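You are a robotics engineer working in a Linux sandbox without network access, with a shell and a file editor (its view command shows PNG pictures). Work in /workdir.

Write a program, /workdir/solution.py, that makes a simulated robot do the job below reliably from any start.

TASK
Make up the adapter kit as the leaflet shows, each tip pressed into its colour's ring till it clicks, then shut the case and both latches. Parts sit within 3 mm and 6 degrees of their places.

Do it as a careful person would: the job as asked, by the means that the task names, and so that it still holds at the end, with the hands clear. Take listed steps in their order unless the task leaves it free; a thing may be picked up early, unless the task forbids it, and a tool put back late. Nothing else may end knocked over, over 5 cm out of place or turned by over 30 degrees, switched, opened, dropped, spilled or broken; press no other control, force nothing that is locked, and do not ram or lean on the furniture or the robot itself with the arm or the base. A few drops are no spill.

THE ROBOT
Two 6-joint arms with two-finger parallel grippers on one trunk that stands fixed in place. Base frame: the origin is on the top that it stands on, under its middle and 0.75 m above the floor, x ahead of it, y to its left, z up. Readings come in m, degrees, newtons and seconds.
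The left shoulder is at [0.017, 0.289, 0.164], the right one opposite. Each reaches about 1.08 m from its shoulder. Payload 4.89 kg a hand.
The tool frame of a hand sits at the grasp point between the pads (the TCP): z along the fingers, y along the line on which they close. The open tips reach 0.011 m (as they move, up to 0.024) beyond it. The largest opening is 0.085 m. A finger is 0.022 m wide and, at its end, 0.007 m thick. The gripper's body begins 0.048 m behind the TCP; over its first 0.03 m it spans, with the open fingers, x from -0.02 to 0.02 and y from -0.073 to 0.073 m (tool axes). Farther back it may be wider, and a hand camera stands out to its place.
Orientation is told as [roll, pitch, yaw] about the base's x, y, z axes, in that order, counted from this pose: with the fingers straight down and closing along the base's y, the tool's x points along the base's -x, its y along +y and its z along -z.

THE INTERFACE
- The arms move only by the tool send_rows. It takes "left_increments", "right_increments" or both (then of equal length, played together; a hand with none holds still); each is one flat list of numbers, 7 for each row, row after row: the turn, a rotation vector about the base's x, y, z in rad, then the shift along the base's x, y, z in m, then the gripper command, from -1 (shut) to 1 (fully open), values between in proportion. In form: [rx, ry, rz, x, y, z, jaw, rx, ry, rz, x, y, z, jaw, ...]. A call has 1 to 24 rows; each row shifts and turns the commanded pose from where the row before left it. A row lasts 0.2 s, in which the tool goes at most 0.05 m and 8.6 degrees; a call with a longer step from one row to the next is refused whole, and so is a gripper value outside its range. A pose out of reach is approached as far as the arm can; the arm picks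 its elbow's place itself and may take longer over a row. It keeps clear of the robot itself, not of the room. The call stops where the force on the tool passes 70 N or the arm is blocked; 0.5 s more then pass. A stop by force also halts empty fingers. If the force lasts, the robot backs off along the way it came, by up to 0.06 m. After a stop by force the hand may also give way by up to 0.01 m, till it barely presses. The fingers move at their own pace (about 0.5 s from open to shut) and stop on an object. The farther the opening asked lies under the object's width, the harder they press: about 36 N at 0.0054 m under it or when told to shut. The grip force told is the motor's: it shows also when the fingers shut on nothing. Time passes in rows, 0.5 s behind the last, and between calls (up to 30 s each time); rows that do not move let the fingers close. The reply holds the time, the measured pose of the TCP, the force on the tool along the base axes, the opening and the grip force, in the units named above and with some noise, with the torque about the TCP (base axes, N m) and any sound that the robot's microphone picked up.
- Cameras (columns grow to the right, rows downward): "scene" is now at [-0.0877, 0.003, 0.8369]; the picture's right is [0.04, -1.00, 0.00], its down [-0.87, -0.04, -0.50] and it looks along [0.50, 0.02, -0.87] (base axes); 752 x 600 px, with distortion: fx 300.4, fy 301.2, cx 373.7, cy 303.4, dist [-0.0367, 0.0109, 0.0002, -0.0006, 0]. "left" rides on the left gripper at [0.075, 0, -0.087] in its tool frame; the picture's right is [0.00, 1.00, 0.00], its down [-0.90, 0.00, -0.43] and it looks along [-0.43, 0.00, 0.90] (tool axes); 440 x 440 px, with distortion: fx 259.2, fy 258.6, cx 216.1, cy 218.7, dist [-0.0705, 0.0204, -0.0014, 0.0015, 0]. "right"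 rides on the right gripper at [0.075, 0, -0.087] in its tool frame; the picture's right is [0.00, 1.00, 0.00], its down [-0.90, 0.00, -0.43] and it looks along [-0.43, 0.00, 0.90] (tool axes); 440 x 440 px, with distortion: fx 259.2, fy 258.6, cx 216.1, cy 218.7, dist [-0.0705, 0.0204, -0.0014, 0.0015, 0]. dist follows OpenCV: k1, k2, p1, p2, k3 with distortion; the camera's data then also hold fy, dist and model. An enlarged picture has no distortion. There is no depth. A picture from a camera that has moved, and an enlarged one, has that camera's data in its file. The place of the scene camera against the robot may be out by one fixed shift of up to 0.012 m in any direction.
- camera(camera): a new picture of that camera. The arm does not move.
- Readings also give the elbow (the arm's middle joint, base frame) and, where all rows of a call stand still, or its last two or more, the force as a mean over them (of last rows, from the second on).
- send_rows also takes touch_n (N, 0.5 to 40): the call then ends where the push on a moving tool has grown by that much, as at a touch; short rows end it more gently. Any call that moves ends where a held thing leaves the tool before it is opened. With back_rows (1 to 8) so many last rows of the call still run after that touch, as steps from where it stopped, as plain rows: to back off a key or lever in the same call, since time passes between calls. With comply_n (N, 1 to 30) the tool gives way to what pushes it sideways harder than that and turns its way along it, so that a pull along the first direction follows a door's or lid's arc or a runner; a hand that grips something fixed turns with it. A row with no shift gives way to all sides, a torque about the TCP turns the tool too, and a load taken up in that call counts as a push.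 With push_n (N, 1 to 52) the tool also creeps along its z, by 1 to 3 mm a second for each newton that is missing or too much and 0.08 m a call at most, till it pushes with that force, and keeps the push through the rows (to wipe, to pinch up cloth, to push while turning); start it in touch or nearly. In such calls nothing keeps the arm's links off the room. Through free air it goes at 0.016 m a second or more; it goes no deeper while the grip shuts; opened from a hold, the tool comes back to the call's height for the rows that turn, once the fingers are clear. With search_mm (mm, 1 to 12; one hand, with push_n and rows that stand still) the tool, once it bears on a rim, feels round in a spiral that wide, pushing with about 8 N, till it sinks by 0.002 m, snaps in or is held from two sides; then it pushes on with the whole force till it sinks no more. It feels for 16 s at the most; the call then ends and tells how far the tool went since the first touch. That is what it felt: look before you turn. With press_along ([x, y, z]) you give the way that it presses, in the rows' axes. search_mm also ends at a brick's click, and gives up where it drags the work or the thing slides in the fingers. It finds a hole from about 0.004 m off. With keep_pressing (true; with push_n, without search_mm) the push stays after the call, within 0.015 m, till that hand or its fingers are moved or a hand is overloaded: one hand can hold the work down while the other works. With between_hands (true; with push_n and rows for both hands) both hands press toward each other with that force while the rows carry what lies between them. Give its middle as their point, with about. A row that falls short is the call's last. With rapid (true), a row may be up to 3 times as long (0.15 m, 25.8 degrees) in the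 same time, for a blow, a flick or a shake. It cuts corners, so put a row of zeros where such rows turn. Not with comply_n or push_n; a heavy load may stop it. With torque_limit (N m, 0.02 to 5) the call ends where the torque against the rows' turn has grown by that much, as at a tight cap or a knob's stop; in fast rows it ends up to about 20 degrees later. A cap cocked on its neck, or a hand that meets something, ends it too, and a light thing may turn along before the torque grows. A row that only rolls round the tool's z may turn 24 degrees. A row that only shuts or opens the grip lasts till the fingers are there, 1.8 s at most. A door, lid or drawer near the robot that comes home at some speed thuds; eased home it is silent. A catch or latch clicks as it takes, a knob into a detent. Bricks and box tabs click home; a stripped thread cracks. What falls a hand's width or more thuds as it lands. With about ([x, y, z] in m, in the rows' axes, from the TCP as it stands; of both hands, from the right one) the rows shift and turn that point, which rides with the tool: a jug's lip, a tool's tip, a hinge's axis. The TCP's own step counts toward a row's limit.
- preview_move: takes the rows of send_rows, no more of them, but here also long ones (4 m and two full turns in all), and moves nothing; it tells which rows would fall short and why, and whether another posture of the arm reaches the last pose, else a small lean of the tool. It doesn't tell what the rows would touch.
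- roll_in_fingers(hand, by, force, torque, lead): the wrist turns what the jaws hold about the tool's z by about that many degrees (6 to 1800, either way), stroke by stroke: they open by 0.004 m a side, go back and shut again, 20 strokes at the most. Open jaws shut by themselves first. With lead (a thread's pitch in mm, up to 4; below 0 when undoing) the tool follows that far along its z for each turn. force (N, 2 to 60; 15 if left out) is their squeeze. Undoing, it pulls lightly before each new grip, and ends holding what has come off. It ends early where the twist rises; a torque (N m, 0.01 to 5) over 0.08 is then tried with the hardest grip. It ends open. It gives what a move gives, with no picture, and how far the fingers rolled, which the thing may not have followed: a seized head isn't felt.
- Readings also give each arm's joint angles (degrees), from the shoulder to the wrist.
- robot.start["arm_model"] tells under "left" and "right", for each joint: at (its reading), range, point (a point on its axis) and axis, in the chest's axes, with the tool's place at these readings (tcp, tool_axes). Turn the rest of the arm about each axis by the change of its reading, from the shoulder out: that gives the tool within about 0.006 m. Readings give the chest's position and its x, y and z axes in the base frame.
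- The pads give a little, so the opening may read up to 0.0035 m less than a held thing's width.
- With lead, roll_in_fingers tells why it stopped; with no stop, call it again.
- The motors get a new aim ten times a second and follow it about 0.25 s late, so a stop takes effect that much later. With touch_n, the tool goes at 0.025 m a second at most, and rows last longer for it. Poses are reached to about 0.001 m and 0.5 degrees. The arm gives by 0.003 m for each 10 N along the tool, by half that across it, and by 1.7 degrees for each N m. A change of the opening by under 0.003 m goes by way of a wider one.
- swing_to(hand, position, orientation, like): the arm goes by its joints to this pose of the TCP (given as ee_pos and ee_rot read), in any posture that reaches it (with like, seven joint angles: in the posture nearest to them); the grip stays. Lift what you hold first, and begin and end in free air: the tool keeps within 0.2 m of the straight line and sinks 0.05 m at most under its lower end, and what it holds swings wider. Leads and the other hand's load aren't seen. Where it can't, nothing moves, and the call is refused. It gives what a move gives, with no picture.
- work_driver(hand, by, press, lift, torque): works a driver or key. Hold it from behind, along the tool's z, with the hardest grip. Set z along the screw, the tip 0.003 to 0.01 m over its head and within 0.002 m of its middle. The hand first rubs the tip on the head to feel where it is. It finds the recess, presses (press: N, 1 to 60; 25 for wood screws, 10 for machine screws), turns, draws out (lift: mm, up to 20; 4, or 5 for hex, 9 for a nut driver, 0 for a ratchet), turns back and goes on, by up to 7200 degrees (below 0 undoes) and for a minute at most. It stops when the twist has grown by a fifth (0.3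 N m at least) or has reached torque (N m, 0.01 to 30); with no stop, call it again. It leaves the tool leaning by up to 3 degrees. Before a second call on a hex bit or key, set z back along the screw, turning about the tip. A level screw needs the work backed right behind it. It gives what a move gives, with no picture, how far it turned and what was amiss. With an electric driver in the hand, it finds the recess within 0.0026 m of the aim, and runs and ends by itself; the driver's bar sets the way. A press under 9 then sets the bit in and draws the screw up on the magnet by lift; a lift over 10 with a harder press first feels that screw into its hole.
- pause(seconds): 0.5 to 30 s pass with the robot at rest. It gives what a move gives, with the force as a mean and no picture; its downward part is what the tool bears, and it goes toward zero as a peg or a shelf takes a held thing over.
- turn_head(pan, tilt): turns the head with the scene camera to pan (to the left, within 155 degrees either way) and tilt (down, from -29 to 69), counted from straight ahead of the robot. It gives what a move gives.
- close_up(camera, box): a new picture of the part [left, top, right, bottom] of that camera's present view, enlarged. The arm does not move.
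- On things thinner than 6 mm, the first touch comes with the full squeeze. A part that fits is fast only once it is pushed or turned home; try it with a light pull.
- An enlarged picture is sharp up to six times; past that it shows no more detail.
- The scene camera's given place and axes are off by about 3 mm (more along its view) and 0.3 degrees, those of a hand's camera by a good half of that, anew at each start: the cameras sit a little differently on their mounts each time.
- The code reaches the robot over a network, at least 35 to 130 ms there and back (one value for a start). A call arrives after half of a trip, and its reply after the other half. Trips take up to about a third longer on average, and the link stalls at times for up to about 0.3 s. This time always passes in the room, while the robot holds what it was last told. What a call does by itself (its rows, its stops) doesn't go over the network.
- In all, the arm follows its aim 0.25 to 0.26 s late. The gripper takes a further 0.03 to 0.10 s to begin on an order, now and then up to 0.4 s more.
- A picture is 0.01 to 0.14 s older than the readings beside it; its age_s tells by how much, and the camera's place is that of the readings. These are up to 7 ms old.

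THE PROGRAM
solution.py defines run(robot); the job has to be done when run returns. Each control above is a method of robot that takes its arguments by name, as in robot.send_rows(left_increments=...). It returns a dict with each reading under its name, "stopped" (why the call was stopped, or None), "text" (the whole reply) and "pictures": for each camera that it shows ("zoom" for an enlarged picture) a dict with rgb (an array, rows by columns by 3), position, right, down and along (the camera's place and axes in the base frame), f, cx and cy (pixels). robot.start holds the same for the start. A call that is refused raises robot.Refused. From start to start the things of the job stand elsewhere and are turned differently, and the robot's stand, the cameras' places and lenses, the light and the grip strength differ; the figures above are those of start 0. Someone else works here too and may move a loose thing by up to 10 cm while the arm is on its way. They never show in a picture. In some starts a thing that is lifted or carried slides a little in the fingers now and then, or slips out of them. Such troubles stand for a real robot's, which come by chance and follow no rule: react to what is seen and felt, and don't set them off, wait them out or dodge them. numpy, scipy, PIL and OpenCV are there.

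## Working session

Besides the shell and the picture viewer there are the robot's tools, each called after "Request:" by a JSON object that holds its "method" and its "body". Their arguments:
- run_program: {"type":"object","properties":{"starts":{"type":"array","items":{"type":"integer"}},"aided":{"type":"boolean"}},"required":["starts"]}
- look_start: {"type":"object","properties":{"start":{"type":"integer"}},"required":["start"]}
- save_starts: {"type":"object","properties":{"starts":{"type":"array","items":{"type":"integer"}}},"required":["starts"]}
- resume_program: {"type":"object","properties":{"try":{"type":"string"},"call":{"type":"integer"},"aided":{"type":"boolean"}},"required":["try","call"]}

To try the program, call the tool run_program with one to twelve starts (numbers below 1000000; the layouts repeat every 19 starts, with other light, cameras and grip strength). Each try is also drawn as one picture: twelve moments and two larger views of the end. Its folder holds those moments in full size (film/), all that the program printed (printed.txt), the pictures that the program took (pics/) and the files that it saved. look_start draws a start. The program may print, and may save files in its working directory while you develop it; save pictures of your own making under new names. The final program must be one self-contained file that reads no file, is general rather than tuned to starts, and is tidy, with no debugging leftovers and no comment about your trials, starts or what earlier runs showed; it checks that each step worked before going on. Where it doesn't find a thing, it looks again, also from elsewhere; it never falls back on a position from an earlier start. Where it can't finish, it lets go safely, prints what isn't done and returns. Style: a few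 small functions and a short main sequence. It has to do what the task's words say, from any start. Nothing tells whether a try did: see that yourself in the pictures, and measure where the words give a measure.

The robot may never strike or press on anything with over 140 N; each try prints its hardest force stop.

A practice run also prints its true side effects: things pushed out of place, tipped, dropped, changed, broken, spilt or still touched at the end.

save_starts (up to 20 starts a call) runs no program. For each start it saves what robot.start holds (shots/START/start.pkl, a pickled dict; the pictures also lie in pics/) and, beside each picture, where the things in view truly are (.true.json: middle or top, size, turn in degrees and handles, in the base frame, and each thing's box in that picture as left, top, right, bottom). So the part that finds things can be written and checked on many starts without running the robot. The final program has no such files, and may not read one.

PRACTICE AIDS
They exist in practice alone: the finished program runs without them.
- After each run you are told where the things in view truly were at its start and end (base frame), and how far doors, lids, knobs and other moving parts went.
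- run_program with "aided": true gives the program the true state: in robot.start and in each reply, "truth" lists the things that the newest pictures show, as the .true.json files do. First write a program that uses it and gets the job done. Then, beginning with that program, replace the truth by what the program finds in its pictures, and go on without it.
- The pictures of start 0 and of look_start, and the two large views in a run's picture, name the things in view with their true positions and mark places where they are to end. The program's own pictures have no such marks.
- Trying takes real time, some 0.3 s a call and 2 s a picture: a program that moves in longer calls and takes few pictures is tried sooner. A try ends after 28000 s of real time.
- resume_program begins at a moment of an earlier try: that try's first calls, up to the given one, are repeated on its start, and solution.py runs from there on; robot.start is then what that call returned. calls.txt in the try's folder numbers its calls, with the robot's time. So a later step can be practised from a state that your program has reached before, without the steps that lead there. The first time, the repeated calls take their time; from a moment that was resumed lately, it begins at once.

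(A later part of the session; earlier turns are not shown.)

```bash
cd /workdir/dev; cat src/40_motion.py src/50_world.py
```

```text
# ---------------------------------------------------------------- moving the arms

class Arm:
    def __init__(self, robot, side, world):
        self.robot, self.side, self.world = robot, side, world
        self.read(robot.start)
        self.aim, self.jaw, self.held, self.heard = self.pose, self.opening, None, ""
        self.camera = Camera(robot, side)
        self.camera.offset = self.camera.whole.eye - apply(self.pose, LENS)
        self.lens = inverse(self.pose) @ shift(*-self.camera.offset) @ self.camera.whole.pose

    def read(self, reply):
        self.pose = shift(*reply[self.side + "_ee_pos"])
        self.pose[:3, :3] = Rotation.from_euler("xyz", reply[self.side + "_ee_rot"], degrees=True).as_matrix()
        self.pose = self.pose @ DOWN
        self.opening, self.force = reply[self.side + "_opening"], np.array(reply[self.side + "_wrist_force"])
        joints = arm_joints(self.side, self.pose, slack=12)
        self.joints = self.joints if joints is None else joints

    def play(self, poses, **options):
        """Go through the poses, one row each; False if the arm did not get to the last."""
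        for first in range(0, len(poses), 24):
            part = poses[first:first + 24]
            steps = [change(a, b) for a, b in zip([self.aim] + part, part)]
            rows = [float(x) for v in steps for x in (*v[3:], *v[:3], np.clip(self.jaw / 0.0425 - 1, -1, 1))]
            reply = self.robot.send_rows(**{self.side + "_increments": rows}, **options)
            self.read(reply)
            self.heard += "".join(line for line in reply["text"].splitlines() if "heard" in line)
            if reply["stopped"] or "out of reach" in reply["text"] or gap(self.pose, part[-1])[0] > 15 * MM:
                self.aim = self.pose
                if "left the tool" in str(reply["stopped"]) and not options:  # no reason to stay half way
                    self.holds()
                    return self.play(poses[np.argmin([np.dot(gap(self.pose, T), (160, 1)) for T in poses]):])
                return False
            self.aim = changed(part[-1], 0.3 * np.any(steps) * change(part[-1], self.pose))  # most of a miss is chance
        return True

    def line(self, goal, step=0.04, **options):
        distance, angle = gap(self.aim, goal)
        count = int(max(distance / step, angle / 8)) + 1
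        way = change(self.aim, goal)
        return self.play([changed(self.aim, way * (k + 1) / count) for k in range(count)], **options)

    def lower(self, goal, force, slow=8, beyond=0):
        """Come down on the goal, slowly for the last mm, till something is touched. Returns the height left."""
        self.line(above(goal, 0.035))
        heights = np.r_[np.arange(30, slow, -5), np.linspace(slow, -beyond, int((slow + beyond) / 1.5) + 1)]
        self.play([above(goal, height * MM) for height in heights], touch_n=force)
        return self.pose[2, 3] - goal[2, 3]

    def rise(self):
        self.line(above(self.aim), step=0.02)

    def grip(self, opening):
        self.jaw = opening
        self.play([self.aim])

    def holds(self, share=0):
        """Whether the fingers hold a part, with at least this share of the width by which they took it."""
        if self.held and self.opening < 2 * MM:
            self.world.lost[self.held.name], self.held = self.pose, None
        return bool(self.held) and self.opening > share * self.held.width

    def load(self):
        """Spheres for the fingertips and for what they hold, in the tool's frame."""
        ends = beads([0, -self.jaw / 2, 0.01], [0, self.jaw / 2, 0.01], 0.018)
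        if not self.held:
            return ends
        points = apply(self.held.pose, skin(SHAPES[self.held.name].bounds, 0.03))
        return np.vstack([ends, np.c_[points, np.full(len(points), 0.004)]])

    def slack(self, joints, other, boxes, load=None):
        """How much more room than it needs the arm has in this posture; with a load, also its gripper."""
        T, upper, fore, wrist, gripper = arm_spheres(self.side, joints)
        hand = np.vstack([wrist, gripper])
        free = np.vstack([fore, wrist] if load is None else [fore, hand, carried(T, load)])
        every = np.vstack([upper, fore, hand])
        return min(min(spacing(hand, upper) - 0.036, spacing(every, other) - 0.038) + min(self.world.daring, 0.012),
                   spacing(every, TRUNK) - 0.012,
                   (self.world.room(free[:, :3], boxes) - free[:, 3]).min() - 0.015,
                   (distances(upper[-16:, :3], boxes) - upper[-16:, 3]).min() - 0.02)

    def other(self, parked=False):
        """Spheres for the other arm."""
        arm = next(a for a in self.world.arms if a is not self)
        return np.vstack(arm_spheres(arm.side, PARKED if parked else arm.joints)[1:])

    def between(self, a, b):
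        """Postures from a to b that are one row apart."""
        poses = [arm_frames(self.side, q)[0] for q in np.linspace(a, b, 9)]
        widest = max(max(d / 0.044, angle / 7.6) for d, angle in map(gap, poses, poses[1:]))
        return list(np.linspace(a, b, int(8 * widest) + 2)[1:])

    def route(self, goal):
        """A clear way to the goal posture: by way of raised postures if need be, or else of random ones."""
        around, ends = (self.other(), self.world.boxes(), self.load()), [self.joints, goal]
        stops = ends + [PARKED] + [np.r_[PARKED[:5], q[5]] for q in ends]
        stops += [arm_joints(self.side, shift(-near, 0, rise) @ arm_frames(self.side, q)[0] @ shift(z=-back))
                  for q in ends for near, rise, back in DETOURS]
        stops = [q for q in stops if q is not None]
        tight = [min(self.slack(q, *around) - 0.002, 0) for q in ends]

        @functools.lru_cache(None)
        def spare(i, j):
            least = min([tight[k] for k in (i, j) if k < 2], default=0)
            return min(self.slack(q, *around) for q in self.between(stops[i], stops[j])) - least

        for least, more in ((0, 0), (0, 40), (-0.012, 0), (-0.012, 80)):
            tries = CHANCE.choice(stops, more) + CHANCE.normal(size=(more, 6)) * 14
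            tries = [arm_joints(self.side, arm_frames(self.side, q)[0]) for q in tries]
            stops += [q for q in tries if q is not None and self.slack(q, *around) > 0.01]
            way = shortest(stops, lambda i, j: spare(i, j) >= least)
            if way:
                return [q for a, b in zip(way, way[1:]) for q in self.between(a, b)]
        raise Trouble("no clear way for the %s arm" % self.side)

    def travel(self, goal):
        """Go to a posture through free air, with the other arm out of the way."""
        for arm in self.world.arms:
            if arm is not self and goal is not PARKED:
                arm.park()
        care = {"touch_n": 8} if self.world.daring > 0.012 or self.world.bumped else {}
        if not self.play([arm_frames(self.side, q)[0] for q in self.route(goal)], **care):
            self.world.bumped = True
            raise Trouble("the %s arm was stopped on its way" % self.side)

    def park(self):
        if effort(self.joints, PARKED) > 5:
            self.travel(PARKED)

    def shoot(self, points):
        covers = [(self.pose @ frame, half + MM) for frame, half in finger_boxes(self.opening)]
        return self.camera.shoot(self.pose @ self.lens, points, covers)

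    def viewpoint(self, points, earlier=(), away=0.1):
        """The cost and posture of a good look at the points, from another side than the earlier views."""
        middle, other, boxes, options = points.mean(0), self.other(parked=True), self.world.boxes(), []
        tall = [b for b in boxes if b[0][2, 3] > 0.06]
        around = [b for b in boxes if distances(middle[None], [b])[0] > 0.005]
        for yaw, (pitch, roll), more in itertools.product(range(0, 360, 30), LEANS, (0, 0.06, 0.14)):
            T = shift(*middle) @ turn("z", yaw) @ turn("y", pitch) @ turn("x", roll) @ DOWN @ shift(z=-away - more)
            joints, eye = arm_joints(self.side, T), (T @ self.lens)[:3, 3]
            if joints is not None:
                apart = min([angle_between(eye - middle, view.eye - middle) for view in earlier], default=90)
                steep = angle_between(eye - middle, [0, 0, 1])
                cost = effort(self.joints, joints) + 12 * max(38 - apart, 0) + 1500 * more + 4 * max(steep - 30, 0)
                options.append((cost, joints, eye))
        choice = np.inf, None
        for cost, joints, eye in sorted(options, key=lambda o: o[0]):
            if cost < choice[0] and not hidden(eye, middle[None], tall)[0]:
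                slack = self.slack(joints, other, boxes, self.load())
                cost += 6000 * max(0.015 - slack, 0) + 300 * hidden(eye, middle[None] + [0, 0, 0.005], around)[0]
                cost += 1500 * hidden(eye, points, tall).mean()
                if slack > 0 and cost < choice[0]:
                    choice = cost, joints
        return choice


HOVER = 0.06
CHANCE = np.random.default_rng(0)
DETOURS = [(0, 0.05, 0), (0, 0.12, 0), (0, 0.25, 0), (0.07, 0.08, 0), (0, 0.03, 0.1)]
LEANS = [(0, 0), (20, 0), (-15, 0), (0, 22), (0, -22), (42, 0), (20, 35), (20, -35), (-32, 0), (60, 0)]


def above(tool, height=HOVER):
    """The pose from which the open fingers come down around a part."""
    up = np.array([0, 0, 1]) - tool[2, 1] * tool[:3, 1]
    return shift(*height * up / np.linalg.norm(up)) @ tool


def effort(a, b):
    return np.linalg.norm((a - b) * [1.5, 1.5, 1.2, 0.7, 0.7, 0.4])


def shortest(stops, clear):
    """The shortest chain of postures from the first stop to the second whose links are clear; None if none is."""
    queue, reached = [(0, 0, [0])], set()
    while queue:
        _, length, way = heapq.heappop(queue)
        if way[-1] not in reached and (len(way) == 1 or clear(*way[-2:])):
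            if way[-1] == 1:
                return [stops[k] for k in way]
            reached.add(way[-1])
            for k, stop in enumerate(stops):
                longer = length + effort(stops[way[-1]], stop) + 1
                heapq.heappush(queue, (longer + effort(stop, stops[1]), longer, way + [k]))


# ---------------------------------------------------------------- what is where

class World:
    """What is known of the table and of the things on it."""

    def __init__(self, robot):
        self.arms, self.camera = [Arm(robot, side, self) for side in SIDES], Camera(robot, "scene")
        self.parts, self.clicked, self.shut, self.stands, self.lid = {}, set(), [], [], 108
        self.case, self.home, self.scene, self.clutter, self.end = None, None, None, None, None
        self.first_sight, self.novel = None, 0.4  # the table as it was at first, and where it differs now
        self.lost, self.bumped = {}, False  # where parts were last seen; whether an arm has run into something
        self.failures, self.daring = [], 0  # tool poses that did not work; how much of the safety margins to give up

    @property
    def packed(self):
        return [name for name, pose in self.parts.items()
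                if alike(name, pose, self.case @ seat(name), 2.5, 5) and (name in self.clicked or name not in TIPS)]

    def boxes(self, without=None):
        """Everything on the table but the clutter and what the hands hold; also where unseen parts might be."""
        if self.case is None:
            return [box((100, 750), (-700, 700), (0, 215))]
        lower, lid = case_boxes(self.case, self.lid)
        parts = [b for name, pose in self.parts.items() if name != without for b in SHAPES[name].boxes(pose)]
        return lower + lid + stand_boxes(*self.stands) + parts

    def missing(self):
        return [name for name in ORDER if name not in self.parts and all(
            not arm.held or arm.held.name != name for arm in self.arms)]

    def from_clutter(self, points):
        """Clutter stands within its outline in the scene picture, and cannot reach out of that."""
        if self.clutter is None:
            return np.ones(len(points))
        foot, sight = self.clutter.at(points * [1, 1, 0]), self.clutter.at(points) * (0.8 - points[:, 2:])
        return np.maximum.reduce([foot, sight, points[:, 2:] - np.array([0.08, 0.3])]).min(1) + self.daring

    def room(self, points, boxes):
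        """How far each point is from the table, its ends, its clutter, these boxes and parts not yet found."""
        x, y, z = points.T
        return np.minimum.reduce([distances(points, boxes), self.from_clutter(points),
                                  z - 0.045 * bool(self.missing()), 0.72 - x, 0.72 - abs(y)])

    def look(self, points, earlier=(), arms=None, away=0.1):
        """A hand camera's view of the points, from another side than the earlier views."""
        (_, joints), arm = min(((arm.viewpoint(points, earlier, away), arm) for arm in arms or self.arms),
                               key=lambda option: option[0][0])
        if joints is None:
            raise Trouble("no place to look from")
        arm.travel(joints)
        return arm.shoot(points)

    def ring_points(self):
        return apply(self.case, prism(rectangle(275, 50), FOAM, FOAM) * MM)

    def look_over(self):
        """Take in the whole table with the scene camera."""
        for arm in self.arms:
            arm.park()
        view = overview(self.camera)
        if self.scene:
            view.pose, view.white, self.novel = self.scene.pose, self.scene.white, novelty(view, self.first_sight)
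            case, share = find_case(view) if self.lid else find_shut_case(view, self.case)
            if share > 0.3 and np.greater(gap(case, self.case), (3 * MM, 1)).any():
                self.move_case(case)
        else:
            self.case, share = find_case(view)
            if share < 0.3:
                raise Trouble("the case is not to be seen")
            view.white, self.first_sight = foam_colour(view, self.case), view.smoothed(2)
        self.scene, self.end = view, blank(view)
        self.map_table()

    def move_case(self, case):
        for name in self.packed:
            self.parts[name] = case @ inverse(self.case) @ self.parts[name]
        self.case = case

    def measure_case(self):
        """Find the case again, which may have been moved."""
        for _ in range(2):
            views = []
            for _ in range(2):
                views.append(self.look(self.ring_points(), views, away=0.13))
            start, _ = find_case(views[0], heading(self.case) + np.arange(-12, 13, 3))
            case, shares = refine(RING_ROW, start, views, FLAT, covers=self.boxes())
            if min(shares) > 0.4:
                return self.move_case(case)
            self.look_over()
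        raise Trouble("the case is not to be seen")

    def map_table(self):
        self.stands = find_stands(self.scene, self.case, self.lid)
        self.clutter = find_clutter(self.scene, self.boxes())
        self.scene.forget()

    def calibrate(self):
        """Measure on the row of rings how the cameras truly sit."""
        rough, points = self.case, apply(self.case, prism(rectangle(280, 90), FOAM, FOAM) * MM)
        for arm in self.arms:
            views = []
            for count in range(1, 8):
                views.append(self.look(points, views, [arm], 0.15))
                case, error, good = find_mounting(views, self.case) if count > 2 else (None, None, [])
                if len(good) > 2:
                    break
            else:
                raise Trouble("the %s camera does not find the rings" % arm.side)
            arm.camera.error, self.case = error, case
            arm.camera.white = np.mean([foam_colour(view, pose) for view, pose in good], axis=0)
        seen = self.scene.pose = shift(*change(rough, self.case)[:3]) @ self.scene.pose
        v, _ = fit(RING_ROW, [self.scene], lambda u: [seen @ inverse(seen @ twist(u)) @ self.case],
                   (0.008,) * 3 + (0.005,) * 3, (3, 2, 1.3, 1))
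        self.scene.pose, self.home = seen @ twist(v), self.case
        self.map_table()

    def free(self, view, name, dismissed):
        """For each pixel, how ready one is to believe that it shows this part."""
        size = view.rgb.shape[1::-1]
        ground = view.at_height(np.dstack(np.meshgrid(*[np.linspace(0, n - 1, n // 5) for n in size])), 0)
        apart = self.clutter.sample(self.clutter.project(ground))[..., 0] + 0.045 * (name in ("brick", "lead"))
        free = ramp(apart, 0, 0.005) * ramp(ground[..., 1], 0.56, 0.52) * ramp(ground[..., 1] - self.end, 0, 0.01)
        free = cv2.resize(np.float32(free), size)
        lower, lid = case_boxes(self.case, self.lid)
        busy = corners(lower) + [apply(self.stands[1], TRAY.points)] * (name in (*HEADS, "white"))
        free *= np.where(silhouette(view, busy, 3 * MM), self.novel if view is self.scene else 0.4, 1)
        parts = [apply(pose, piece) for other, pose in self.parts.items() for piece in SHAPES[other].pieces]
        ring = [apply(self.case, RING_ROW.pieces[list(TIPS).index(name)])] if name in TIPS else []
        robot = [ball(s[:3], s[3] + 0.012) for s in FEET]
        free[silhouette(view, corners(lid + view.covers) + parts + ring + robot + dismissed, 1.5 * MM)] = 0
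        return free

    def inspect(self, name, near, wide=False):
        """Look closely at what may be this part or one like it, or else all around. Returns the fit, if it is one."""
        names = [head for head in HEADS if head == name or head not in self.packed] if name in HEADS else [name]
        views, typical = [], TYPICAL[kind(name)]
        for count in range(1, 6):
            try:
                views.append(self.look(around(name, near, 0.055 if wide else 0.013), views))
            except Trouble as trouble:
                return print(trouble)
            if count > 1:
                found, lead = recognise(names, views, near, self.boxes(without=name), wide)
                if wide and found.score > 0.55 * typical:
                    return self.inspect(name, found.pose)
                if found.score > (0.88, 0.8, 0.72, 0.6)[count - 2] * typical and lead > 0.1 - 0.02 * count:
                    return found
                if found.score > 0.45 * typical and not wide:
                    near = found.pose
                elif count > 2 or found.score < 0.1 * typical:
                    return None

    def shows(self, view, name, spread, within):
        """Whether the view shows the part within so many mm of where it is believed to be."""
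        covers = self.boxes(without=name)
        pose, _ = refine(SHAPES[name], self.parts[name], [view], spread, covers=covers)
        return rate(name, pose, [view], covers) > 0.45 * TYPICAL[kind(name)] and alike(name, pose, self.parts[name], within, 5)

    def relocate(self, name):
        """Measure anew where a part is, or count it as missing."""
        found = self.inspect(name, self.parts[name])
        self.lost[name] = self.parts.pop(name)
        if found:
            self.parts[found.name] = found.pose

    def sweep(self, points):
        """Views from the hand cameras that between them show these points, as far as they can be shown."""
        _, lid = case_boxes(self.case, self.lid)
        while len(points):
            apart = np.linalg.norm(points - points[0], axis=1)
            try:
                view = self.look(np.vstack([points[apart < 0.13], ball(points[0], 0.04)]), away=0.16)
                points = points[(apart > 0.03) & (hidden(view.eye, points, lid) | ~view.inside(view.project(points), 20))]
                yield view
            except Trouble:
                points = points[apart > 0.03]

    def searches(self):
        """Views to search in, each with the least score that is worth a closer look."""
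        yield self.scene, 0.35
        grid = np.mgrid[0.13:0.52:0.02, -0.49:0.5:0.02, 0.02:0.03:1].reshape(3, -1).T
        lower, lid = case_boxes(self.case, self.lid)
        grid = grid[(self.from_clutter(grid) > 0) & (distances(grid, lower + lid) > 0.008)]
        grid = grid[(np.linalg.norm(grid[:, None] - FEET[:, :3], axis=2) > FEET[:, 3] + 0.01).all(1)]
        for points, least in ((grid[hidden(self.scene.eye, grid, lid)], 0.42), (grid, 0.25)):
            yield from ((view, least) for view in self.sweep(points))
            yield self.scene, 0.14

    def survey(self, wanted):
        """Search for the parts whose places are not known, till the wanted ones are found."""
        rejected = collections.defaultdict(list)
        for view, least in self.searches() if set(wanted) - set(self.parts) else []:
            for name in self.missing():
                dismissed = rejected[name if name in TIPS else kind(name)]
                for _ in range(5 if name in HEADS else 2):
                    score, near = spot(view, name, self.free(view, name, dismissed))
                    if score < least:
                        break
                    found = self.inspect(name, near)
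                    if not found or found.name in self.parts:
                        dismissed.append(ball(near[:3, 3], np.ptp(SHAPES[name].points[:, 1]) / 2 + 0.006))
                    if found:
                        self.parts[found.name] = found.pose
                    if name in self.parts:
                        break
            if set(wanted) <= set(self.parts):
                break
        self.clutter = find_clutter(self.scene, self.boxes())
        self.scene.forget()

    def find_again(self, names):
        """Search for parts that have gone: where they were lost, all over the table, and in their own seats."""
        self.look_over()
        for name in set(self.missing()) & set(self.lost):
            found = self.inspect(name, shift(*self.lost[name][:2, 3], 0.025), wide=True)
            if found:
                self.parts[found.name] = found.pose
        self.survey(names)
        for name in set(names) - set(self.parts):
            self.parts[name] = self.case @ seat(name)
            self.relocate(name)
        if set(names) - set(self.parts):
            raise Trouble("not to be seen: " + ", ".join(name for name in names if name not in self.parts))
```

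```bash
cd /workdir/dev; cat src/60_plan.py; awk 'length>120 {print FILENAME": "FNR}' src/*.py
```

```text
# ---------------------------------------------------------------- choosing how to hold a part

Grip = collections.namedtuple("Grip", "cost tool width askew")  # the tool's pose in the part's frame
Way = collections.namedtuple("Way", "cost part opening joints")  # the part's pose, turned to suit the grip
Plan = collections.namedtuple("Plan", "cost arm grip pick put")
Held = collections.namedtuple("Held", "name pose width source")  # the part's pose in the tool's frame
NO_PLAN = Plan(np.inf, None, None, None, None)
TAKING, LEAVING = (0.007, 0.004, 0.0025), (0.004, 0.002)  # how far each open finger may stand off the part
PITCHES = (0, 10, 20, 30, 45, 60, 75, 90, 105, 125, 145)


def askew(name, grip, pivot, axis, angle):
    """The grip turned about a point so that the pads no longer lie flat on the part, which may then follow them."""
    tool = shift(*pivot) @ twist(np.r_[0, 0, 0, axis * np.radians(angle)]) @ shift(*-pivot) @ grip.tool
    x, y, z = apply(inverse(tool), surface(name)).T
    between = np.flatnonzero((abs(x) < 10.5 * MM) & (z < fingertip(grip.width) - 2.3 * MM))
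    contacts = between[np.argsort(y[between])][[0, -1]] if len(between) else [0, 0]
    if np.ptp(apply(inverse(grip.tool), surface(name)[contacts])[:, 1]) > grip.width - 1.2 * MM:  # both on its flanks
        width = np.ptp(y[contacts]).round(3)
        tool = tool @ shift(0, y[contacts].mean(), fingertip(grip.width) - fingertip(width))
        yield Grip(grip.cost + 5 + abs(angle) / 5, tool, width, True)


@functools.lru_cache(None)
def surface(name):
    """Points all over a part's body, or all over a tip."""
    pieces = SHAPES[name].pieces[:2 if name in TIPS else 1]
    edges = [piece[ConvexHull(piece).simplices[:, ends]] for piece in pieces for ends in ([0, 1], [1, 2])]
    points = np.vstack([np.linspace(*edge, int(np.linalg.norm(edge[1] - edge[0]) / 0.002) + 2) for edge in np.vstack(edges)])
    return np.unique(points.round(3), axis=0)


@functools.lru_cache(None)
def grips(name):
    """The ways to hold a part. The smaller and the more off its middle the pads' contact is, the more it costs."""
    shape, found = SHAPES[name], []
    for side in [np.eye(4), turn("x", 90) if name in TIPS else turn("z", 90)]:
        points = apply(inverse(side), shape.points if name in TIPS else shape.pieces[0]) / MM
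        near, far = points[:, 1].min(), points[:, 1].max()
        if np.ptp(apply(inverse(side), shape.points)[:, 1]) > 0.06:
            continue
        faces = [points[abs(points[:, 1] - y) < 0.25][:, ::2] for y in (near, far)]
        low, high = np.max([f.min(0) for f in faces], axis=0), np.min([f.max(0) for f in faces], axis=0)
        face = np.stack(np.meshgrid(*[np.linspace(a, b, int(b - a) + 2) for a, b in zip(low, high)]), -1).reshape(-1, 2)
        reaches = (np.ptp(points[:, 0]) / 2 - 1.6, -5, 2.5 if name in TIPS else 1, 7, 11, 17)
        depths = FOAM + 1.8 - seat(name)[2, 3] / MM + np.arange(-10.5, 15, 3.5)
        signs, width, lengthwise = (-1, 1), round(far - near, 1) * MM, side[2, 2] < 0.5
        if name in TIPS:
            depths, signs = ((-4.4,), signs) if lengthwise else (depths, (1,))
        for pitch, sign, reach, depth in itertools.product(PITCHES, signs, reaches, depths):
            along, across = np.array([[sign * np.sin(np.radians(pitch)), -np.cos(np.radians(pitch))],
                                      [sign * np.cos(np.radians(pitch)), np.sin(np.radians(pitch))]])
            end = np.array([(low[0] + high[0]) / 2 + sign * (reach - 11 * abs(across[0])), depth + 11 * across[1]])
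            bites = np.min([11 - abs((face - end) @ across), (end - face) @ along, 37 - (end - face) @ along], axis=0)
            if bites.max() > 2.4:
                touched = face[bites > 0]
                spread, (lever, level) = np.sqrt(touched.var(0).sum()), touched.mean(0)
                cost = (4 / bites.max()) ** 2 + (4 / spread) ** 2 + (lever / (spread + 3)) ** 2
                tool = side @ shift(end[0] * MM, (near + far) / 2 * MM, end[1] * MM) @ turn("y", -sign * pitch)
                grip = Grip(cost, tool @ shift(z=fingertip(width)) @ DOWN, width, False)
                pivot = apply(side, np.array([lever, (near + far) / 2, level]) * MM)
                if name not in TIPS:
                    turns = [(grip.tool[:3, 0], angle) for angle in (10, 20) if pitch <= 45]
                elif lengthwise:
                    turns = [(grip.tool[:3, 2], angle) for angle in (12, 25, 40) if pitch <= 30]
                else:
                    turns = [(np.eye(3)[0], angle) for angle in (12, 25, 40) if pitch > 30 and reach < 5]
                found += [grip] + [g for axis, angle in turns for s in (-1, 1) for g in askew(name, grip, pivot, axis, s * angle)]
    return [grip._replace(tool=grip.tool @ turn("z", flip)) for grip in found if grip.cost < 25 for flip in (0, 180)]


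@functools.lru_cache(None)
def gripper_skin(opening):
    fingers = finger_boxes(opening)
    return np.vstack([skin(fingers[:2] + fingers[3:5], 4 * MM), skin(fingers[2::3], 7 * MM), skin(palm_boxes(opening), 0.013)])


@functools.lru_cache(None)
def pad_ends(opening):
    return np.array([[x, s * (opening / 2 + y), fingertip(opening), 1] for x in (-0.011, 0.011) for y in (0, 0.0075) for s in (-1, 1)])


def tightness(world, tool, opening, boxes):
    """A cost that grows as the gripper comes near to things; infinite if it would touch one."""
    points = apply(tool, gripper_skin(opening))
    gaps = np.r_[separations(points, boxes + [BOTTOM]).min(1), world.from_clutter(points).min() - 2 * MM]
    return np.sum((2.2 * MM / gaps) ** 2) if gaps.min() > 0.8 * MM else np.inf


class Access:
    """The ways in which the hands can have their grips on a part at some pose."""

    def __init__(self, world, name, pose, margins):
        self.world, self.name, self.margins, self.boxes = world, name, margins, world.boxes(without=name)
        self.near = [b for b, d in zip(self.boxes, separations(pose[None, :3, 3], self.boxes)) if d < 0.19]
        if name in TIPS:
            pose = shift(*pose[:3, 3]) @ turn("z", np.degrees(np.arctan2(pose[1, 2], pose[0, 2]))) @ turn(
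                "y", angle_between(pose[:3, 2], [0, 0, 1])) if pose[2, 2] < 0.9999 else pose
        self.poses = np.array([pose @ T for T in spins(name)])
        tools = np.float32(self.poses[None, :, :3]) @ np.float32([grip.tool for grip in grips(name)])[:, None]
        tilts = np.degrees(np.arccos(-tools[..., 2, 2].clip(-1, 1)))
        cants = np.degrees(np.arcsin(abs(tools[..., 2, 1]).clip(0, 1)))
        possible = (tilts < 73) & (cants < 63) & [[margins is TAKING or not grip.askew] for grip in grips(name)]
        ends = np.float32([pad_ends(grip.width) for grip in grips(name)])[np.nonzero(possible)[0]]
        ends = (ends @ tools[possible].transpose(0, 2, 1)).reshape(-1, 3)
        possible[possible] = distances(ends, self.near + [BOTTOM]).reshape(-1, 8).min(1) > 0.8 * MM
        self.leaning = np.where(possible, (tilts / 55) ** 2 + (cants / 40) ** 2, np.inf)
        for tool in world.failures:
            if gap(tool, pose)[0] < 0.05:
                self.leaning += 10 * (abs((tools[..., 1:3] * tool[:3, 1:3]).sum(2)).min(2) > 0.97)
        self.rooms, self.ways = {}, {}

    def fingers(self, tool, width, part):
        """The cost of the room for the gripper, and the best opening."""
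        if tightness(self.world, tool, width, self.near) == np.inf:
            return np.inf, None
        boxes = self.near + SHAPES[self.name].boxes(part)[:1]
        openings = [width + 2 * margin for margin in self.margins]
        cost, opening = min((tightness(self.world, tool, opening, boxes), opening) for opening in openings)
        clear = cost < np.inf and all(tightness(self.world, above(tool, height), opening, self.near) < np.inf
                                      for height in (0.012, 0.03, HOVER))
        return (cost if clear else np.inf), opening

    def way(self, k, arm):
        """The cheapest way for this arm to have grip number k on the part."""
        if (k, arm) in self.ways:
            return self.ways[k, arm]
        grip, other, options, choice = grips(self.name)[k], arm.other(parked=True), [], Way(np.inf, None, None, None)
        for spin in np.flatnonzero(self.leaning[k] < np.inf):
            tool = self.poses[spin] @ grip.tool
            low, high = arm_joints(arm.side, tool), arm_joints(arm.side, above(tool))
            if low is not None and high is not None:
                options.append((self.leaning[k, spin] + effort(high, PARKED) / 250, spin, tool, low, high))
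        for cost, spin, tool, low, high in sorted(options):
            slack = min(arm.slack(q, other, self.boxes) for q in (low, high)) if cost + 0.8 < choice.cost else 0
            if slack > 0:
                if (k, spin) not in self.rooms:
                    self.rooms[k, spin] = self.fingers(tool, grip.width, self.poses[spin])
                room, opening = self.rooms[k, spin]
                if cost + room + ramp(slack, 0.02, 0) < choice.cost:
                    choice = Way(cost + room + ramp(slack, 0.02, 0), self.poses[spin], opening, high)
        self.ways[k, arm] = choice
        return choice


def transfer(source, goal, limit=30):
    """The cheapest plan to take the part from one access to the other."""
    options, choice = grips(source.name), NO_PLAN._replace(cost=limit)
    bounds = np.array([grip.cost for grip in options]) + source.leaning.min(1) + goal.leaning.min(1)
    for k, arm in itertools.product(np.argsort(bounds), source.world.arms):
        if bounds[k] + 3 > choice.cost:
            break
        pick = source.way(k, arm)
        if options[k].cost + pick.cost + 1 < choice.cost:
            cost = options[k].cost + pick.cost + goal.way(k, arm).cost
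            if cost < choice.cost:
                choice = Plan(cost, arm, options[k], pick, goal.way(k, arm))
    return choice if choice.arm else NO_PLAN


def lying(world, name):
    """Whether this is a tip that does not stand on its pin."""
    return name in TIPS and bool(world.parts[name][2, 2] < 0.9)


def stages(world, name):
    """Places on the board to set a part down on and take it anew: for each, its attitude and the poses there."""
    board, pose = world.stands[0], world.parts[name]
    others = [b for other, at in world.parts.items() if other != name for b in SHAPES[other].boxes(at)]
    places = apply(board, np.array([[x, y, 16] for x in (-60, -20, 20, 60) for y in (-47.5, 17, 57)]) * MM)
    room = distances(places, others + sum(case_boxes(world.case, world.lid), []))
    rating = np.minimum(room, world.from_clutter(places)).clip(None, 0.08)
    places = places[np.argsort(0.1 * np.linalg.norm(places - [0.3, -0.1, 0], axis=1) - rating)[:3]]
    attitudes = [turn("y", 90)] * lying(world, name) + [np.eye(4)]
    if name not in (*TIPS, "car plug") and pose[2, 2] < 0.7:
        sides = [turn(axis, angle) for axis in ("xy" if name in HEADS else "x") for angle in (-90, 90)]
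        attitudes.append(max(sides, key=lambda side: side[2, :3] @ pose[2, :3]))
    for halfway, attitude in enumerate(attitudes):
        rest = shift(z=-apply(attitude, SHAPES[name].points)[:, 2].min()) @ attitude
        for place in places:
            yield halfway, [shift(*place) @ turn("z", yaw) @ rest for yaw in range(0, 360, 45)]


def choose(world, name, aside=False):
    """The plan for a part's next move, and whether that leads to its seat."""
    source = Access(world, name, world.parts[name], TAKING)
    goal = Access(world, name, world.case @ seat(name), LEAVING)
    direct, staged = NO_PLAN if aside else transfer(source, goal, 40), NO_PLAN
    for halfway, poses in stages(world, name):
        for pose in poses:
            if min(direct.cost, staged.cost) > 13:
                stage = Access(world, name, pose, LEAVING if halfway and name in TIPS else TAKING)
                plan = transfer(source, stage, min(staged.cost - 3, 45))
                rest = min(transfer(stage, goal, 15).cost, 25 if halfway else 45) if plan.arm else np.inf
                staged = plan._replace(cost=plan.cost + rest) if plan.cost + rest < staged.cost else staged
        if min(direct.cost, staged.cost) < 30:
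            break
    return (direct, True) if direct.cost < staged.cost + 3 else (staged, False)


def blocks(world, name, names):
    """Whether one of these parts could be got at if that part were gone."""
    pose = world.parts.pop(name)
    free = any(choose(world, other)[0].arm for other in names)
    world.parts[name] = pose
    return free


def next_move(world, names):
    """Choose a move toward packing one of these parts: its own, a daring one, or that of a part in its way."""
    boxes, packed = [b for name in names for b in SHAPES[name].boxes(world.parts[name])], world.packed
    neighbours = [name for name, pose in world.parts.items() if name not in names
                  and not (name in packed and name in TIPS) and distances(apply(pose, surface(name)), boxes).min() < 0.03]
    first = any(lying(world, name) for name in names)  # lying tips need the room that the others would take up
    options = [(penalty + 4 * rank + 12 * (first and not lying(world, name)), name, daring)
               for rank, name in enumerate(names) for penalty, daring in ((0, 0), (12, 0.012), (20, 0.022))]
    options += [(70 if name in packed else 26, name, 0) for name in neighbours]
    choice = np.inf, None, 0, NO_PLAN, False
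    for penalty, name, world.daring in sorted(options):
        if penalty + 8 < choice[0] and (name not in packed or blocks(world, name, names)):
            plan, seats = choose(world, name, aside=name in neighbours)
            choice = min(choice, (penalty + plan.cost, name, world.daring, plan, seats), key=lambda option: option[0])
    _, name, world.daring, plan, seats = choice
    return name, plan, seats
src/20_kit.py: 16
src/20_kit.py: 71
src/34_find.py: 59
src/50_world.py: 159
src/50_world.py: 175
src/60_plan.py: 31
src/60_plan.py: 70
src/60_plan.py: 77
src/60_plan.py: 82
src/60_plan.py: 215
src/70_steps.py: 212
```

```bash
cd /workdir/dev; cat src/30_vision.py src/32_fit.py src/36_survey.py
```

```text
# ---------------------------------------------------------------- pictures

def camera_pose(picture):
    T = shift(*picture["position"])
    T[:3, :3] = np.transpose([picture["right"], picture["down"], picture["along"]])
    return T


class View:
    """A picture without distortion, and the camera that took it."""

    def __init__(self, rgb, pose, f, centre, covers=(), white=None):
        self.rgb, self.pose, self.f, self.centre = np.asarray(rgb, np.float32), pose, f, np.array(centre)
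        self.covers = list(covers)  # boxes that were in the way then
        self.white = white  # the foam's colour in this camera
        self.forget()

    def forget(self):
        """Drop the images that were derived from the picture."""
        self.apart, self.bright, self.blurred, self.likes = None, None, {}, {}

    @property
    def eye(self):
        return self.pose[:3, 3]

    @property
    def middle(self):
        return np.array(self.rgb.shape[1::-1]) / 2

    def project(self, points):
        seen = (np.asarray(points) - self.eye) @ self.pose[:3, :3]
        return self.f * seen[..., :2] / np.maximum(seen[..., 2:], 0.01) + self.centre

    def ray(self, pixels):
        way = (pixels - self.centre) / self.f @ self.pose[:3, :2].T + self.pose[:3, 2]
        return way / np.linalg.norm(way, axis=-1, keepdims=True)

    def at_height(self, pixels, z):
        way = self.ray(pixels)
        return self.eye + way * (z - self.eye[2]) / np.minimum(way[..., 2:], -0.05)

    def inside(self, pixels, border=2):
        return ((pixels > border) & (pixels < np.array(self.rgb.shape[1::-1]) - 1 - border)).all(-1)

    def pixel_size(self, point):
        return (point - self.eye) @ self.pose[:3, 2] / self.f

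    def smoothed(self, step):
        """The picture in a logarithmic scale, smooth enough to be sampled every so many pixels."""
        level = int(round(2 * np.log2(step)))
        if level not in self.blurred:
            self.blurred[level] = cv2.GaussianBlur(np.log(self.rgb + 25), (0, 0), 0.3 + 0.5 * 2 ** (level / 2))
        return self.blurred[level]

    def sample(self, pixels, image=None):
        image = self.rgb if image is None else image
        return cv2.remap(image, np.float32(pixels), None, cv2.INTER_LINEAR, borderMode=cv2.BORDER_REPLICATE)

    def at(self, points):
        return self.sample(self.project(points)[None])[0]


class Camera:
    """Takes enlarged pictures, and knows how it truly sits on its mount."""

    def __init__(self, robot, name):
        self.robot, self.name, self.offset, self.error, self.white = robot, name, np.zeros(3), np.eye(4), None
        picture = robot.camera(camera=name)["pictures"][name]
        self.whole = View(picture["rgb"], camera_pose(picture), picture["f"], (picture["cx"], picture["cy"]))

    def shoot(self, pose, points, covers=()):
        """A picture that holds these points, with the camera at this pose."""
        self.whole.pose = pose
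        pixels, size = self.whole.project(points), np.array(self.whole.rgb.shape[1::-1])
        span = size * np.clip((np.ptp(pixels, axis=0) / size).max(), 1 / 6, 1)
        corner = np.clip((pixels.min(0) + pixels.max(0) - span) / 2, 0, size - span)
        part = [int(v) for v in np.r_[corner, corner + span].round()]
        picture = self.robot.close_up(camera=self.name, box=part)["pictures"]["zoom"]
        return View(picture["rgb"], shift(*-self.offset) @ camera_pose(picture) @ self.error, picture["f"],
                    (picture["cx"] - 0.5, picture["cy"] - 0.5), covers, self.white)


# ---------------------------------------------------------------- fitting shapes to pictures

def outline(shape, pose, view, pitch, covers=()):
    """Points on the visible outlines of a shape, their normals in the picture, and their pieces' numbers."""
    points, normals, owners = [], [], []
    for number, piece in enumerate(shape.pieces):
        pixels = view.project(apply(pose, piece))
        order = cv2.convexHull(np.float32(pixels), returnPoints=False)[:, 0]
        order = np.r_[order, order[0]]
        sides = np.diff(pixels[order], axis=0)
        lengths = np.linalg.norm(sides, axis=1) + 1e-9
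        ends = np.cumsum(lengths)
        along = np.arange(0.5, ends[-1] * view.pixel_size(pose[:3, 3]) / pitch) * pitch / view.pixel_size(pose[:3, 3])
        side = np.minimum(np.searchsorted(ends, along), len(ends) - 1)
        back = ((ends[side] - along) / lengths[side])[:, None]
        points.append(piece[order[side]] * back + piece[order[side + 1]] * (1 - back))
        normals.append((sides / lengths[:, None])[side, ::-1] * [1, -1])
        owners.append(np.full(len(side), number))
    points, normals, owners = np.vstack(points), np.vstack(normals), np.concatenate(owners)
    placed = apply(pose, points)
    seen = view.inside(view.project(placed)) & ~hidden(view.eye, placed, view.covers + list(covers))
    seen &= ~shape.hides(apply(inverse(pose), view.eye), points)
    return points[seen], normals[seen], owners[seen]


def nearest_edges(view, pixels, normals, reach):
    """For each pixel, how far along its normal the likeliest edge lies, and how clear that edge is."""
    step = max(reach / 10, 0.7)
    offsets = np.arange(-13, 14) * step
    image = view.smoothed(step)
    colours = view.sample(pixels[:, None] + normals[:, None] * offsets[:, None], image)
    across = view.sample(pixels[:, None] + normals[:, None] * offsets[:, None]
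                         + (normals[:, ::-1] * [1, -1] * 2 * step)[:, None], image) - colours
    slope = np.linalg.norm(colours[:, 2:] - colours[:, :-2], axis=2)
    slope = np.maximum(slope - 0.7 * np.linalg.norm(across, axis=2)[:, 1:-1], 0)
    before, here, after = slope[:, :-2], slope[:, 1:-1], slope[:, 2:]
    liking = np.sqrt(here) * (here >= before) * (here > after) * np.exp(-(offsets[2:-2] / reach) ** 2)
    rows, best = np.arange(len(pixels)), liking.argmax(1)
    before, here, after = before[rows, best], here[rows, best], after[rows, best]
    finer = np.clip((after - before) / (2 * (2 * here - before - after) + 1e-9), -0.5, 0.5)
    return offsets[2:-2][best] + finer * step, here ** 2 / (here ** 2 + 0.06 ** 2) * (liking[rows, best] > 0)


def fit(shape, views, poses, spread, reaches, covers=()):
    """Bring the shape's outlines onto the edges in the views.

    poses(v) gives its pose in each view for the unknowns v, which are expected within their spread.
    Returns v, and for each view the share of the outline that lies on an edge.
    """
    v, spread = np.zeros(len(spread)), np.array(spread)
    pitch = max(np.linalg.norm(np.ptp(shape.points, axis=0)) / 70, 0.8 * MM)
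    for reach in reaches:
        marks = []
        for view, pose in zip(views, poses(v)):
            points, normals, _ = outline(shape, pose, view, pitch, covers)
            size = view.pixel_size(pose[:3, 3])
            pixels, span = view.project(apply(pose, points)), max(reach * MM / size, 2.0)
            offsets, clear = nearest_edges(view, pixels, normals, span) if len(points) else (np.zeros(0),) * 2
            marks.append((points, normals, pixels + normals * offsets[:, None], clear, span / 3))

        def misses(u):
            return [((view.project(apply(pose, points)) - edges) * normals).sum(1) / tolerance
                    for view, pose, (points, normals, edges, _, tolerance) in zip(views, poses(u), marks)]

        start = np.concatenate(misses(v))
        slopes = np.transpose([(np.concatenate(misses(v + 0.01 * d)) - start) * 100 for d in np.diag(spread)])
        clear, move = np.concatenate([mark[3] for mark in marks]), np.zeros(len(v))
        for width in (9, 3, 1, 1):
            weights = 0.1 * clear / (1 + (start + slopes @ move) ** 2 / width) ** 2
            move = -np.linalg.solve((slopes.T * weights) @ slopes + np.eye(len(v)),
                                    (slopes.T * weights) @ start + v / spread)
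        v = v + move * spread
    return v, [(mark[3] * np.exp(-miss ** 2 / 2)).sum() / (len(miss) + 5) for mark, miss in zip(marks, misses(v))]


FLAT = (0.02, 0.02, 1e-6, 1e-6, 1e-6, 0.2)  # it lies flat at a known height
FREE = (0.02, 0.02, 0.02, 0.4, 0.4, 0.4)


def refine(shape, pose, views, spread=FREE, reaches=(3, 2, 1.3, 0.8, 0.6), covers=()):
    """The pose near the given one that suits the views best, and how well it suits each."""
    v, shares = fit(shape, views, lambda u: [changed(pose, u)] * len(views), spread, reaches, covers)
    return changed(pose, v), shares


# ---------------------------------------------------------------- surveying the table

def overview(camera):
    """The table as the scene camera sees it, laid together from enlarged pictures and seen from above."""
    eye, pitch, image = camera.whole.eye, 0.7 * MM, np.zeros((828, 1657, 3), np.float32)
    view = View(image, shift(*eye) @ turn("z", 90) @ DOWN, eye[2] / pitch, ([0.58, 0.66] - eye[1::-1]) / pitch)
    tiles = [camera.shoot(camera.whole.pose, prism(rectangle(0.3, 0.39, x, y), 0, 0))
             for x in (0.21, 0.5) for y in (-0.385, 0, 0.385)]
    square = prism(rectangle(0.2, 0.2, 0.3), 0, 0)[::2]
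    for border, tile in itertools.product((6, 0), tiles):
        warp = cv2.getPerspectiveTransform(np.float32(tile.project(square) + border), np.float32(view.project(square)))
        padded = np.pad(tile.rgb, [(border, border), (border, border), (0, 0)], "edge")
        cv2.warpPerspective(padded, warp, image.shape[1::-1], view.rgb, borderMode=cv2.BORDER_TRANSPARENT)
    return view


def novelty(view, old):
    """How much each pixel differs from all that lay near it in an older picture, from 0 to 1."""
    new, near = view.smoothed(2), np.ones((7, 7), np.uint8)
    return ramp(np.maximum(new - cv2.dilate(old, near), cv2.erode(old, near) - new).max(2), 0.05, 0.15)


def case_boxes(case, lid):
    """The case's lower half with its latches, and the five sides of its lid."""
    hinge = case @ shift(0, 0.1665, 0.022) @ turn("x", -lid)
    return ([box((-143, 143), (-31, 163), (0, FOAM), case), box((-145, 145), (159, 172), (0, 27), case),
             box((-145, 145), (-33, -28), (0, 22), case)]
            + [box((s * 140, s * 145), (-33, 163), (0, 22), case) for s in (-1, 1)]
            + [box((x - 17, x + 17), (-69, -31), (0, 20), case) for x in (-80, 80)],
            [box((-146, 146), (-199, 0), (38, 43), hinge)]
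            + [box((-146, 146), y, (0, 43), hinge) for y in ((-8, 0), (-203, -194))]
            + [box((s * 140, s * 146), (-199, 0), (0, 43), hinge) for s in (-1, 1)])


def find_stands(view, case, angle):
    """The poses of the board and of the tray."""
    lower, lid = case_boxes(case, angle)
    poses = []
    for shape, paint in ((BOARD, "board"), (TRAY, "grey")):
        like = likeness(view, paint) * ramp(view.bright, 0.3, 0.5)
        like[silhouette(view, corners(lid))] = 0.3
        like[silhouette(view, corners(lower))] = 0
        length, width, _ = np.ptp(shape.points, axis=0) / MM
        top = shape.points[:, 2].max()
        _, pose = match(view, like, patch(length, width, 5 * MM, 5, 20), top, 5 * MM, range(0, 180, 4))
        starts = [shift(x, y, -top) @ pose @ turn("z", spin) for spin in range(0, 360, 90)
                  for x, y in itertools.product((-0.012, 0, 0.012), repeat=2)]
        fits = [refine(shape, start, [view], FLAT, (8, 5, 3, 2, 1.3, 1), lid) for start in starts]
        poses.append(max(fits, key=lambda f: f[1])[0])
    return poses


def stand_boxes(board, tray):
    rim = [((-111, 111), (s * 81, s * 86)) for s in (-1, 1)] + [((s * 106, s * 111), (-86, 86)) for s in (-1, 1)]
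    return ([box((-115.5, 115.5), (-105.5, 105.5), (0, 16), board), box((-108, 108), (-83, 83), (0, 4), tray)]
            + [box(x, y, (0, 12.5), tray) for x, y in rim])


def blank(view):
    """Paint the parked arms, and the floor beyond the table's right end, as bare table. Returns that end's y."""
    spheres = np.vstack([TRUNK[:4]] + [arm_spheres(side, PARKED)[1] for side in SIDES])
    arms = silhouette(view, [ball(s[:3], s[3] + 0.012) for s in spheres if s[2] < 0.6])
    arms[int(view.project([0.108, 0, 0])[1]):] = True
    floor = np.logical_and.accumulate((likeness(view, "wood") < 0.5).mean(0)[::-1] > 0.85)[::-1]
    view.rgb[arms | floor] = view.white * PAINT["wood"]
    view.forget()
    return view.at_height(np.array([np.sum(~floor), 0]), 0)[1]


def find_clutter(view, boxes):
    """A coarse view that holds the distances from any clutter, and from such as is big enough to be tall."""
    def patches(mask, radius):
        disc = np.hypot(*np.mgrid[-radius:radius + 1, -radius:radius + 1]) < radius + 0.5
        core = ndimage.binary_opening(np.pad(mask, 20, "edge"), disc)[20:-20, 20:-20]
        return ndimage.binary_dilation(core, iterations=radius // 2, mask=mask)

    strange = cv2.blur(unlikeness(view, ["wood", "shade"]).clip(0, 0.11), (9, 9)) > 0.062
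    strange = (strange & ~silhouette(view, corners(boxes), 5 * MM))[::6, ::6]
    strange = patches(strange, 8) | patches(strange & (unlikeness(view, ["white"])[::6, ::6] > 0.15), 3)
    strange[0, 0], size = True, 6 * view.pixel_size(np.zeros(3))
    _, labels, stats, _ = cv2.connectedComponentsWithStats(np.uint8(strange))
    big = strange & ((stats[:, 1] == 0) | (stats[:, 2:4].max(1) * size > 0.16))[labels]
    signed = [ndimage.distance_transform_edt(~mask) - ndimage.distance_transform_edt(mask) for mask in (strange, big)]
    return View(np.dstack(signed) * size, view.pose, view.f / 6, view.centre / 6)


def spot(view, name, free):
    """The score and rough pose of the likeliest place of a part, among the pixels that are free."""
    like = likeness(view, {"lead": "blue", "brick": "grey"}.get(name, paint_of(name))) * free
    if name in TIPS:
        return match(view, like, patch(18, 10, MM, 4, 6), 19 * MM, MM, range(0, 180, 30))
    if name in HEADS:
        return match(view, like, patch(38, 34, 2 * MM, 8, 6), 19 * MM, 2 * MM, range(0, 90, 30))
    if name == "car plug":
        return match(view, like, patch(60, 24, 2 * MM, 5, 6), 16 * MM, 2 * MM, range(0, 180, 10))
    if name == "lead":  # by its blue tie
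        score, pose = match(view, like, patch(9, 32, MM, 2, 5), 23 * MM, MM, range(0, 180, 15))
        return score, shift(z=-8 * MM) @ pose
    size = view.pixel_size(view.at_height(view.middle, 0))  # the brick, by its plain top with edges all round
    edges = ramp(ndimage.gaussian_gradient_magnitude(np.log(view.bright + 0.1), MM / size) * MM / size, 0.008, 0.03)
    top, rim = patch(98, 34, 2 * MM, 3, 4).clip(0), patch(98, 34, 2 * MM, 3, 4).clip(None, 0) / -2
    image = np.dstack([like * ramp(view.bright, 0.4, 0.8), edges * free])
    score, pose = match(view, image, np.dstack([top, rim - top]), 30 * MM, 2 * MM, range(0, 180, 5))
    return score - 0.9, shift(z=-13 * MM) @ pose
```

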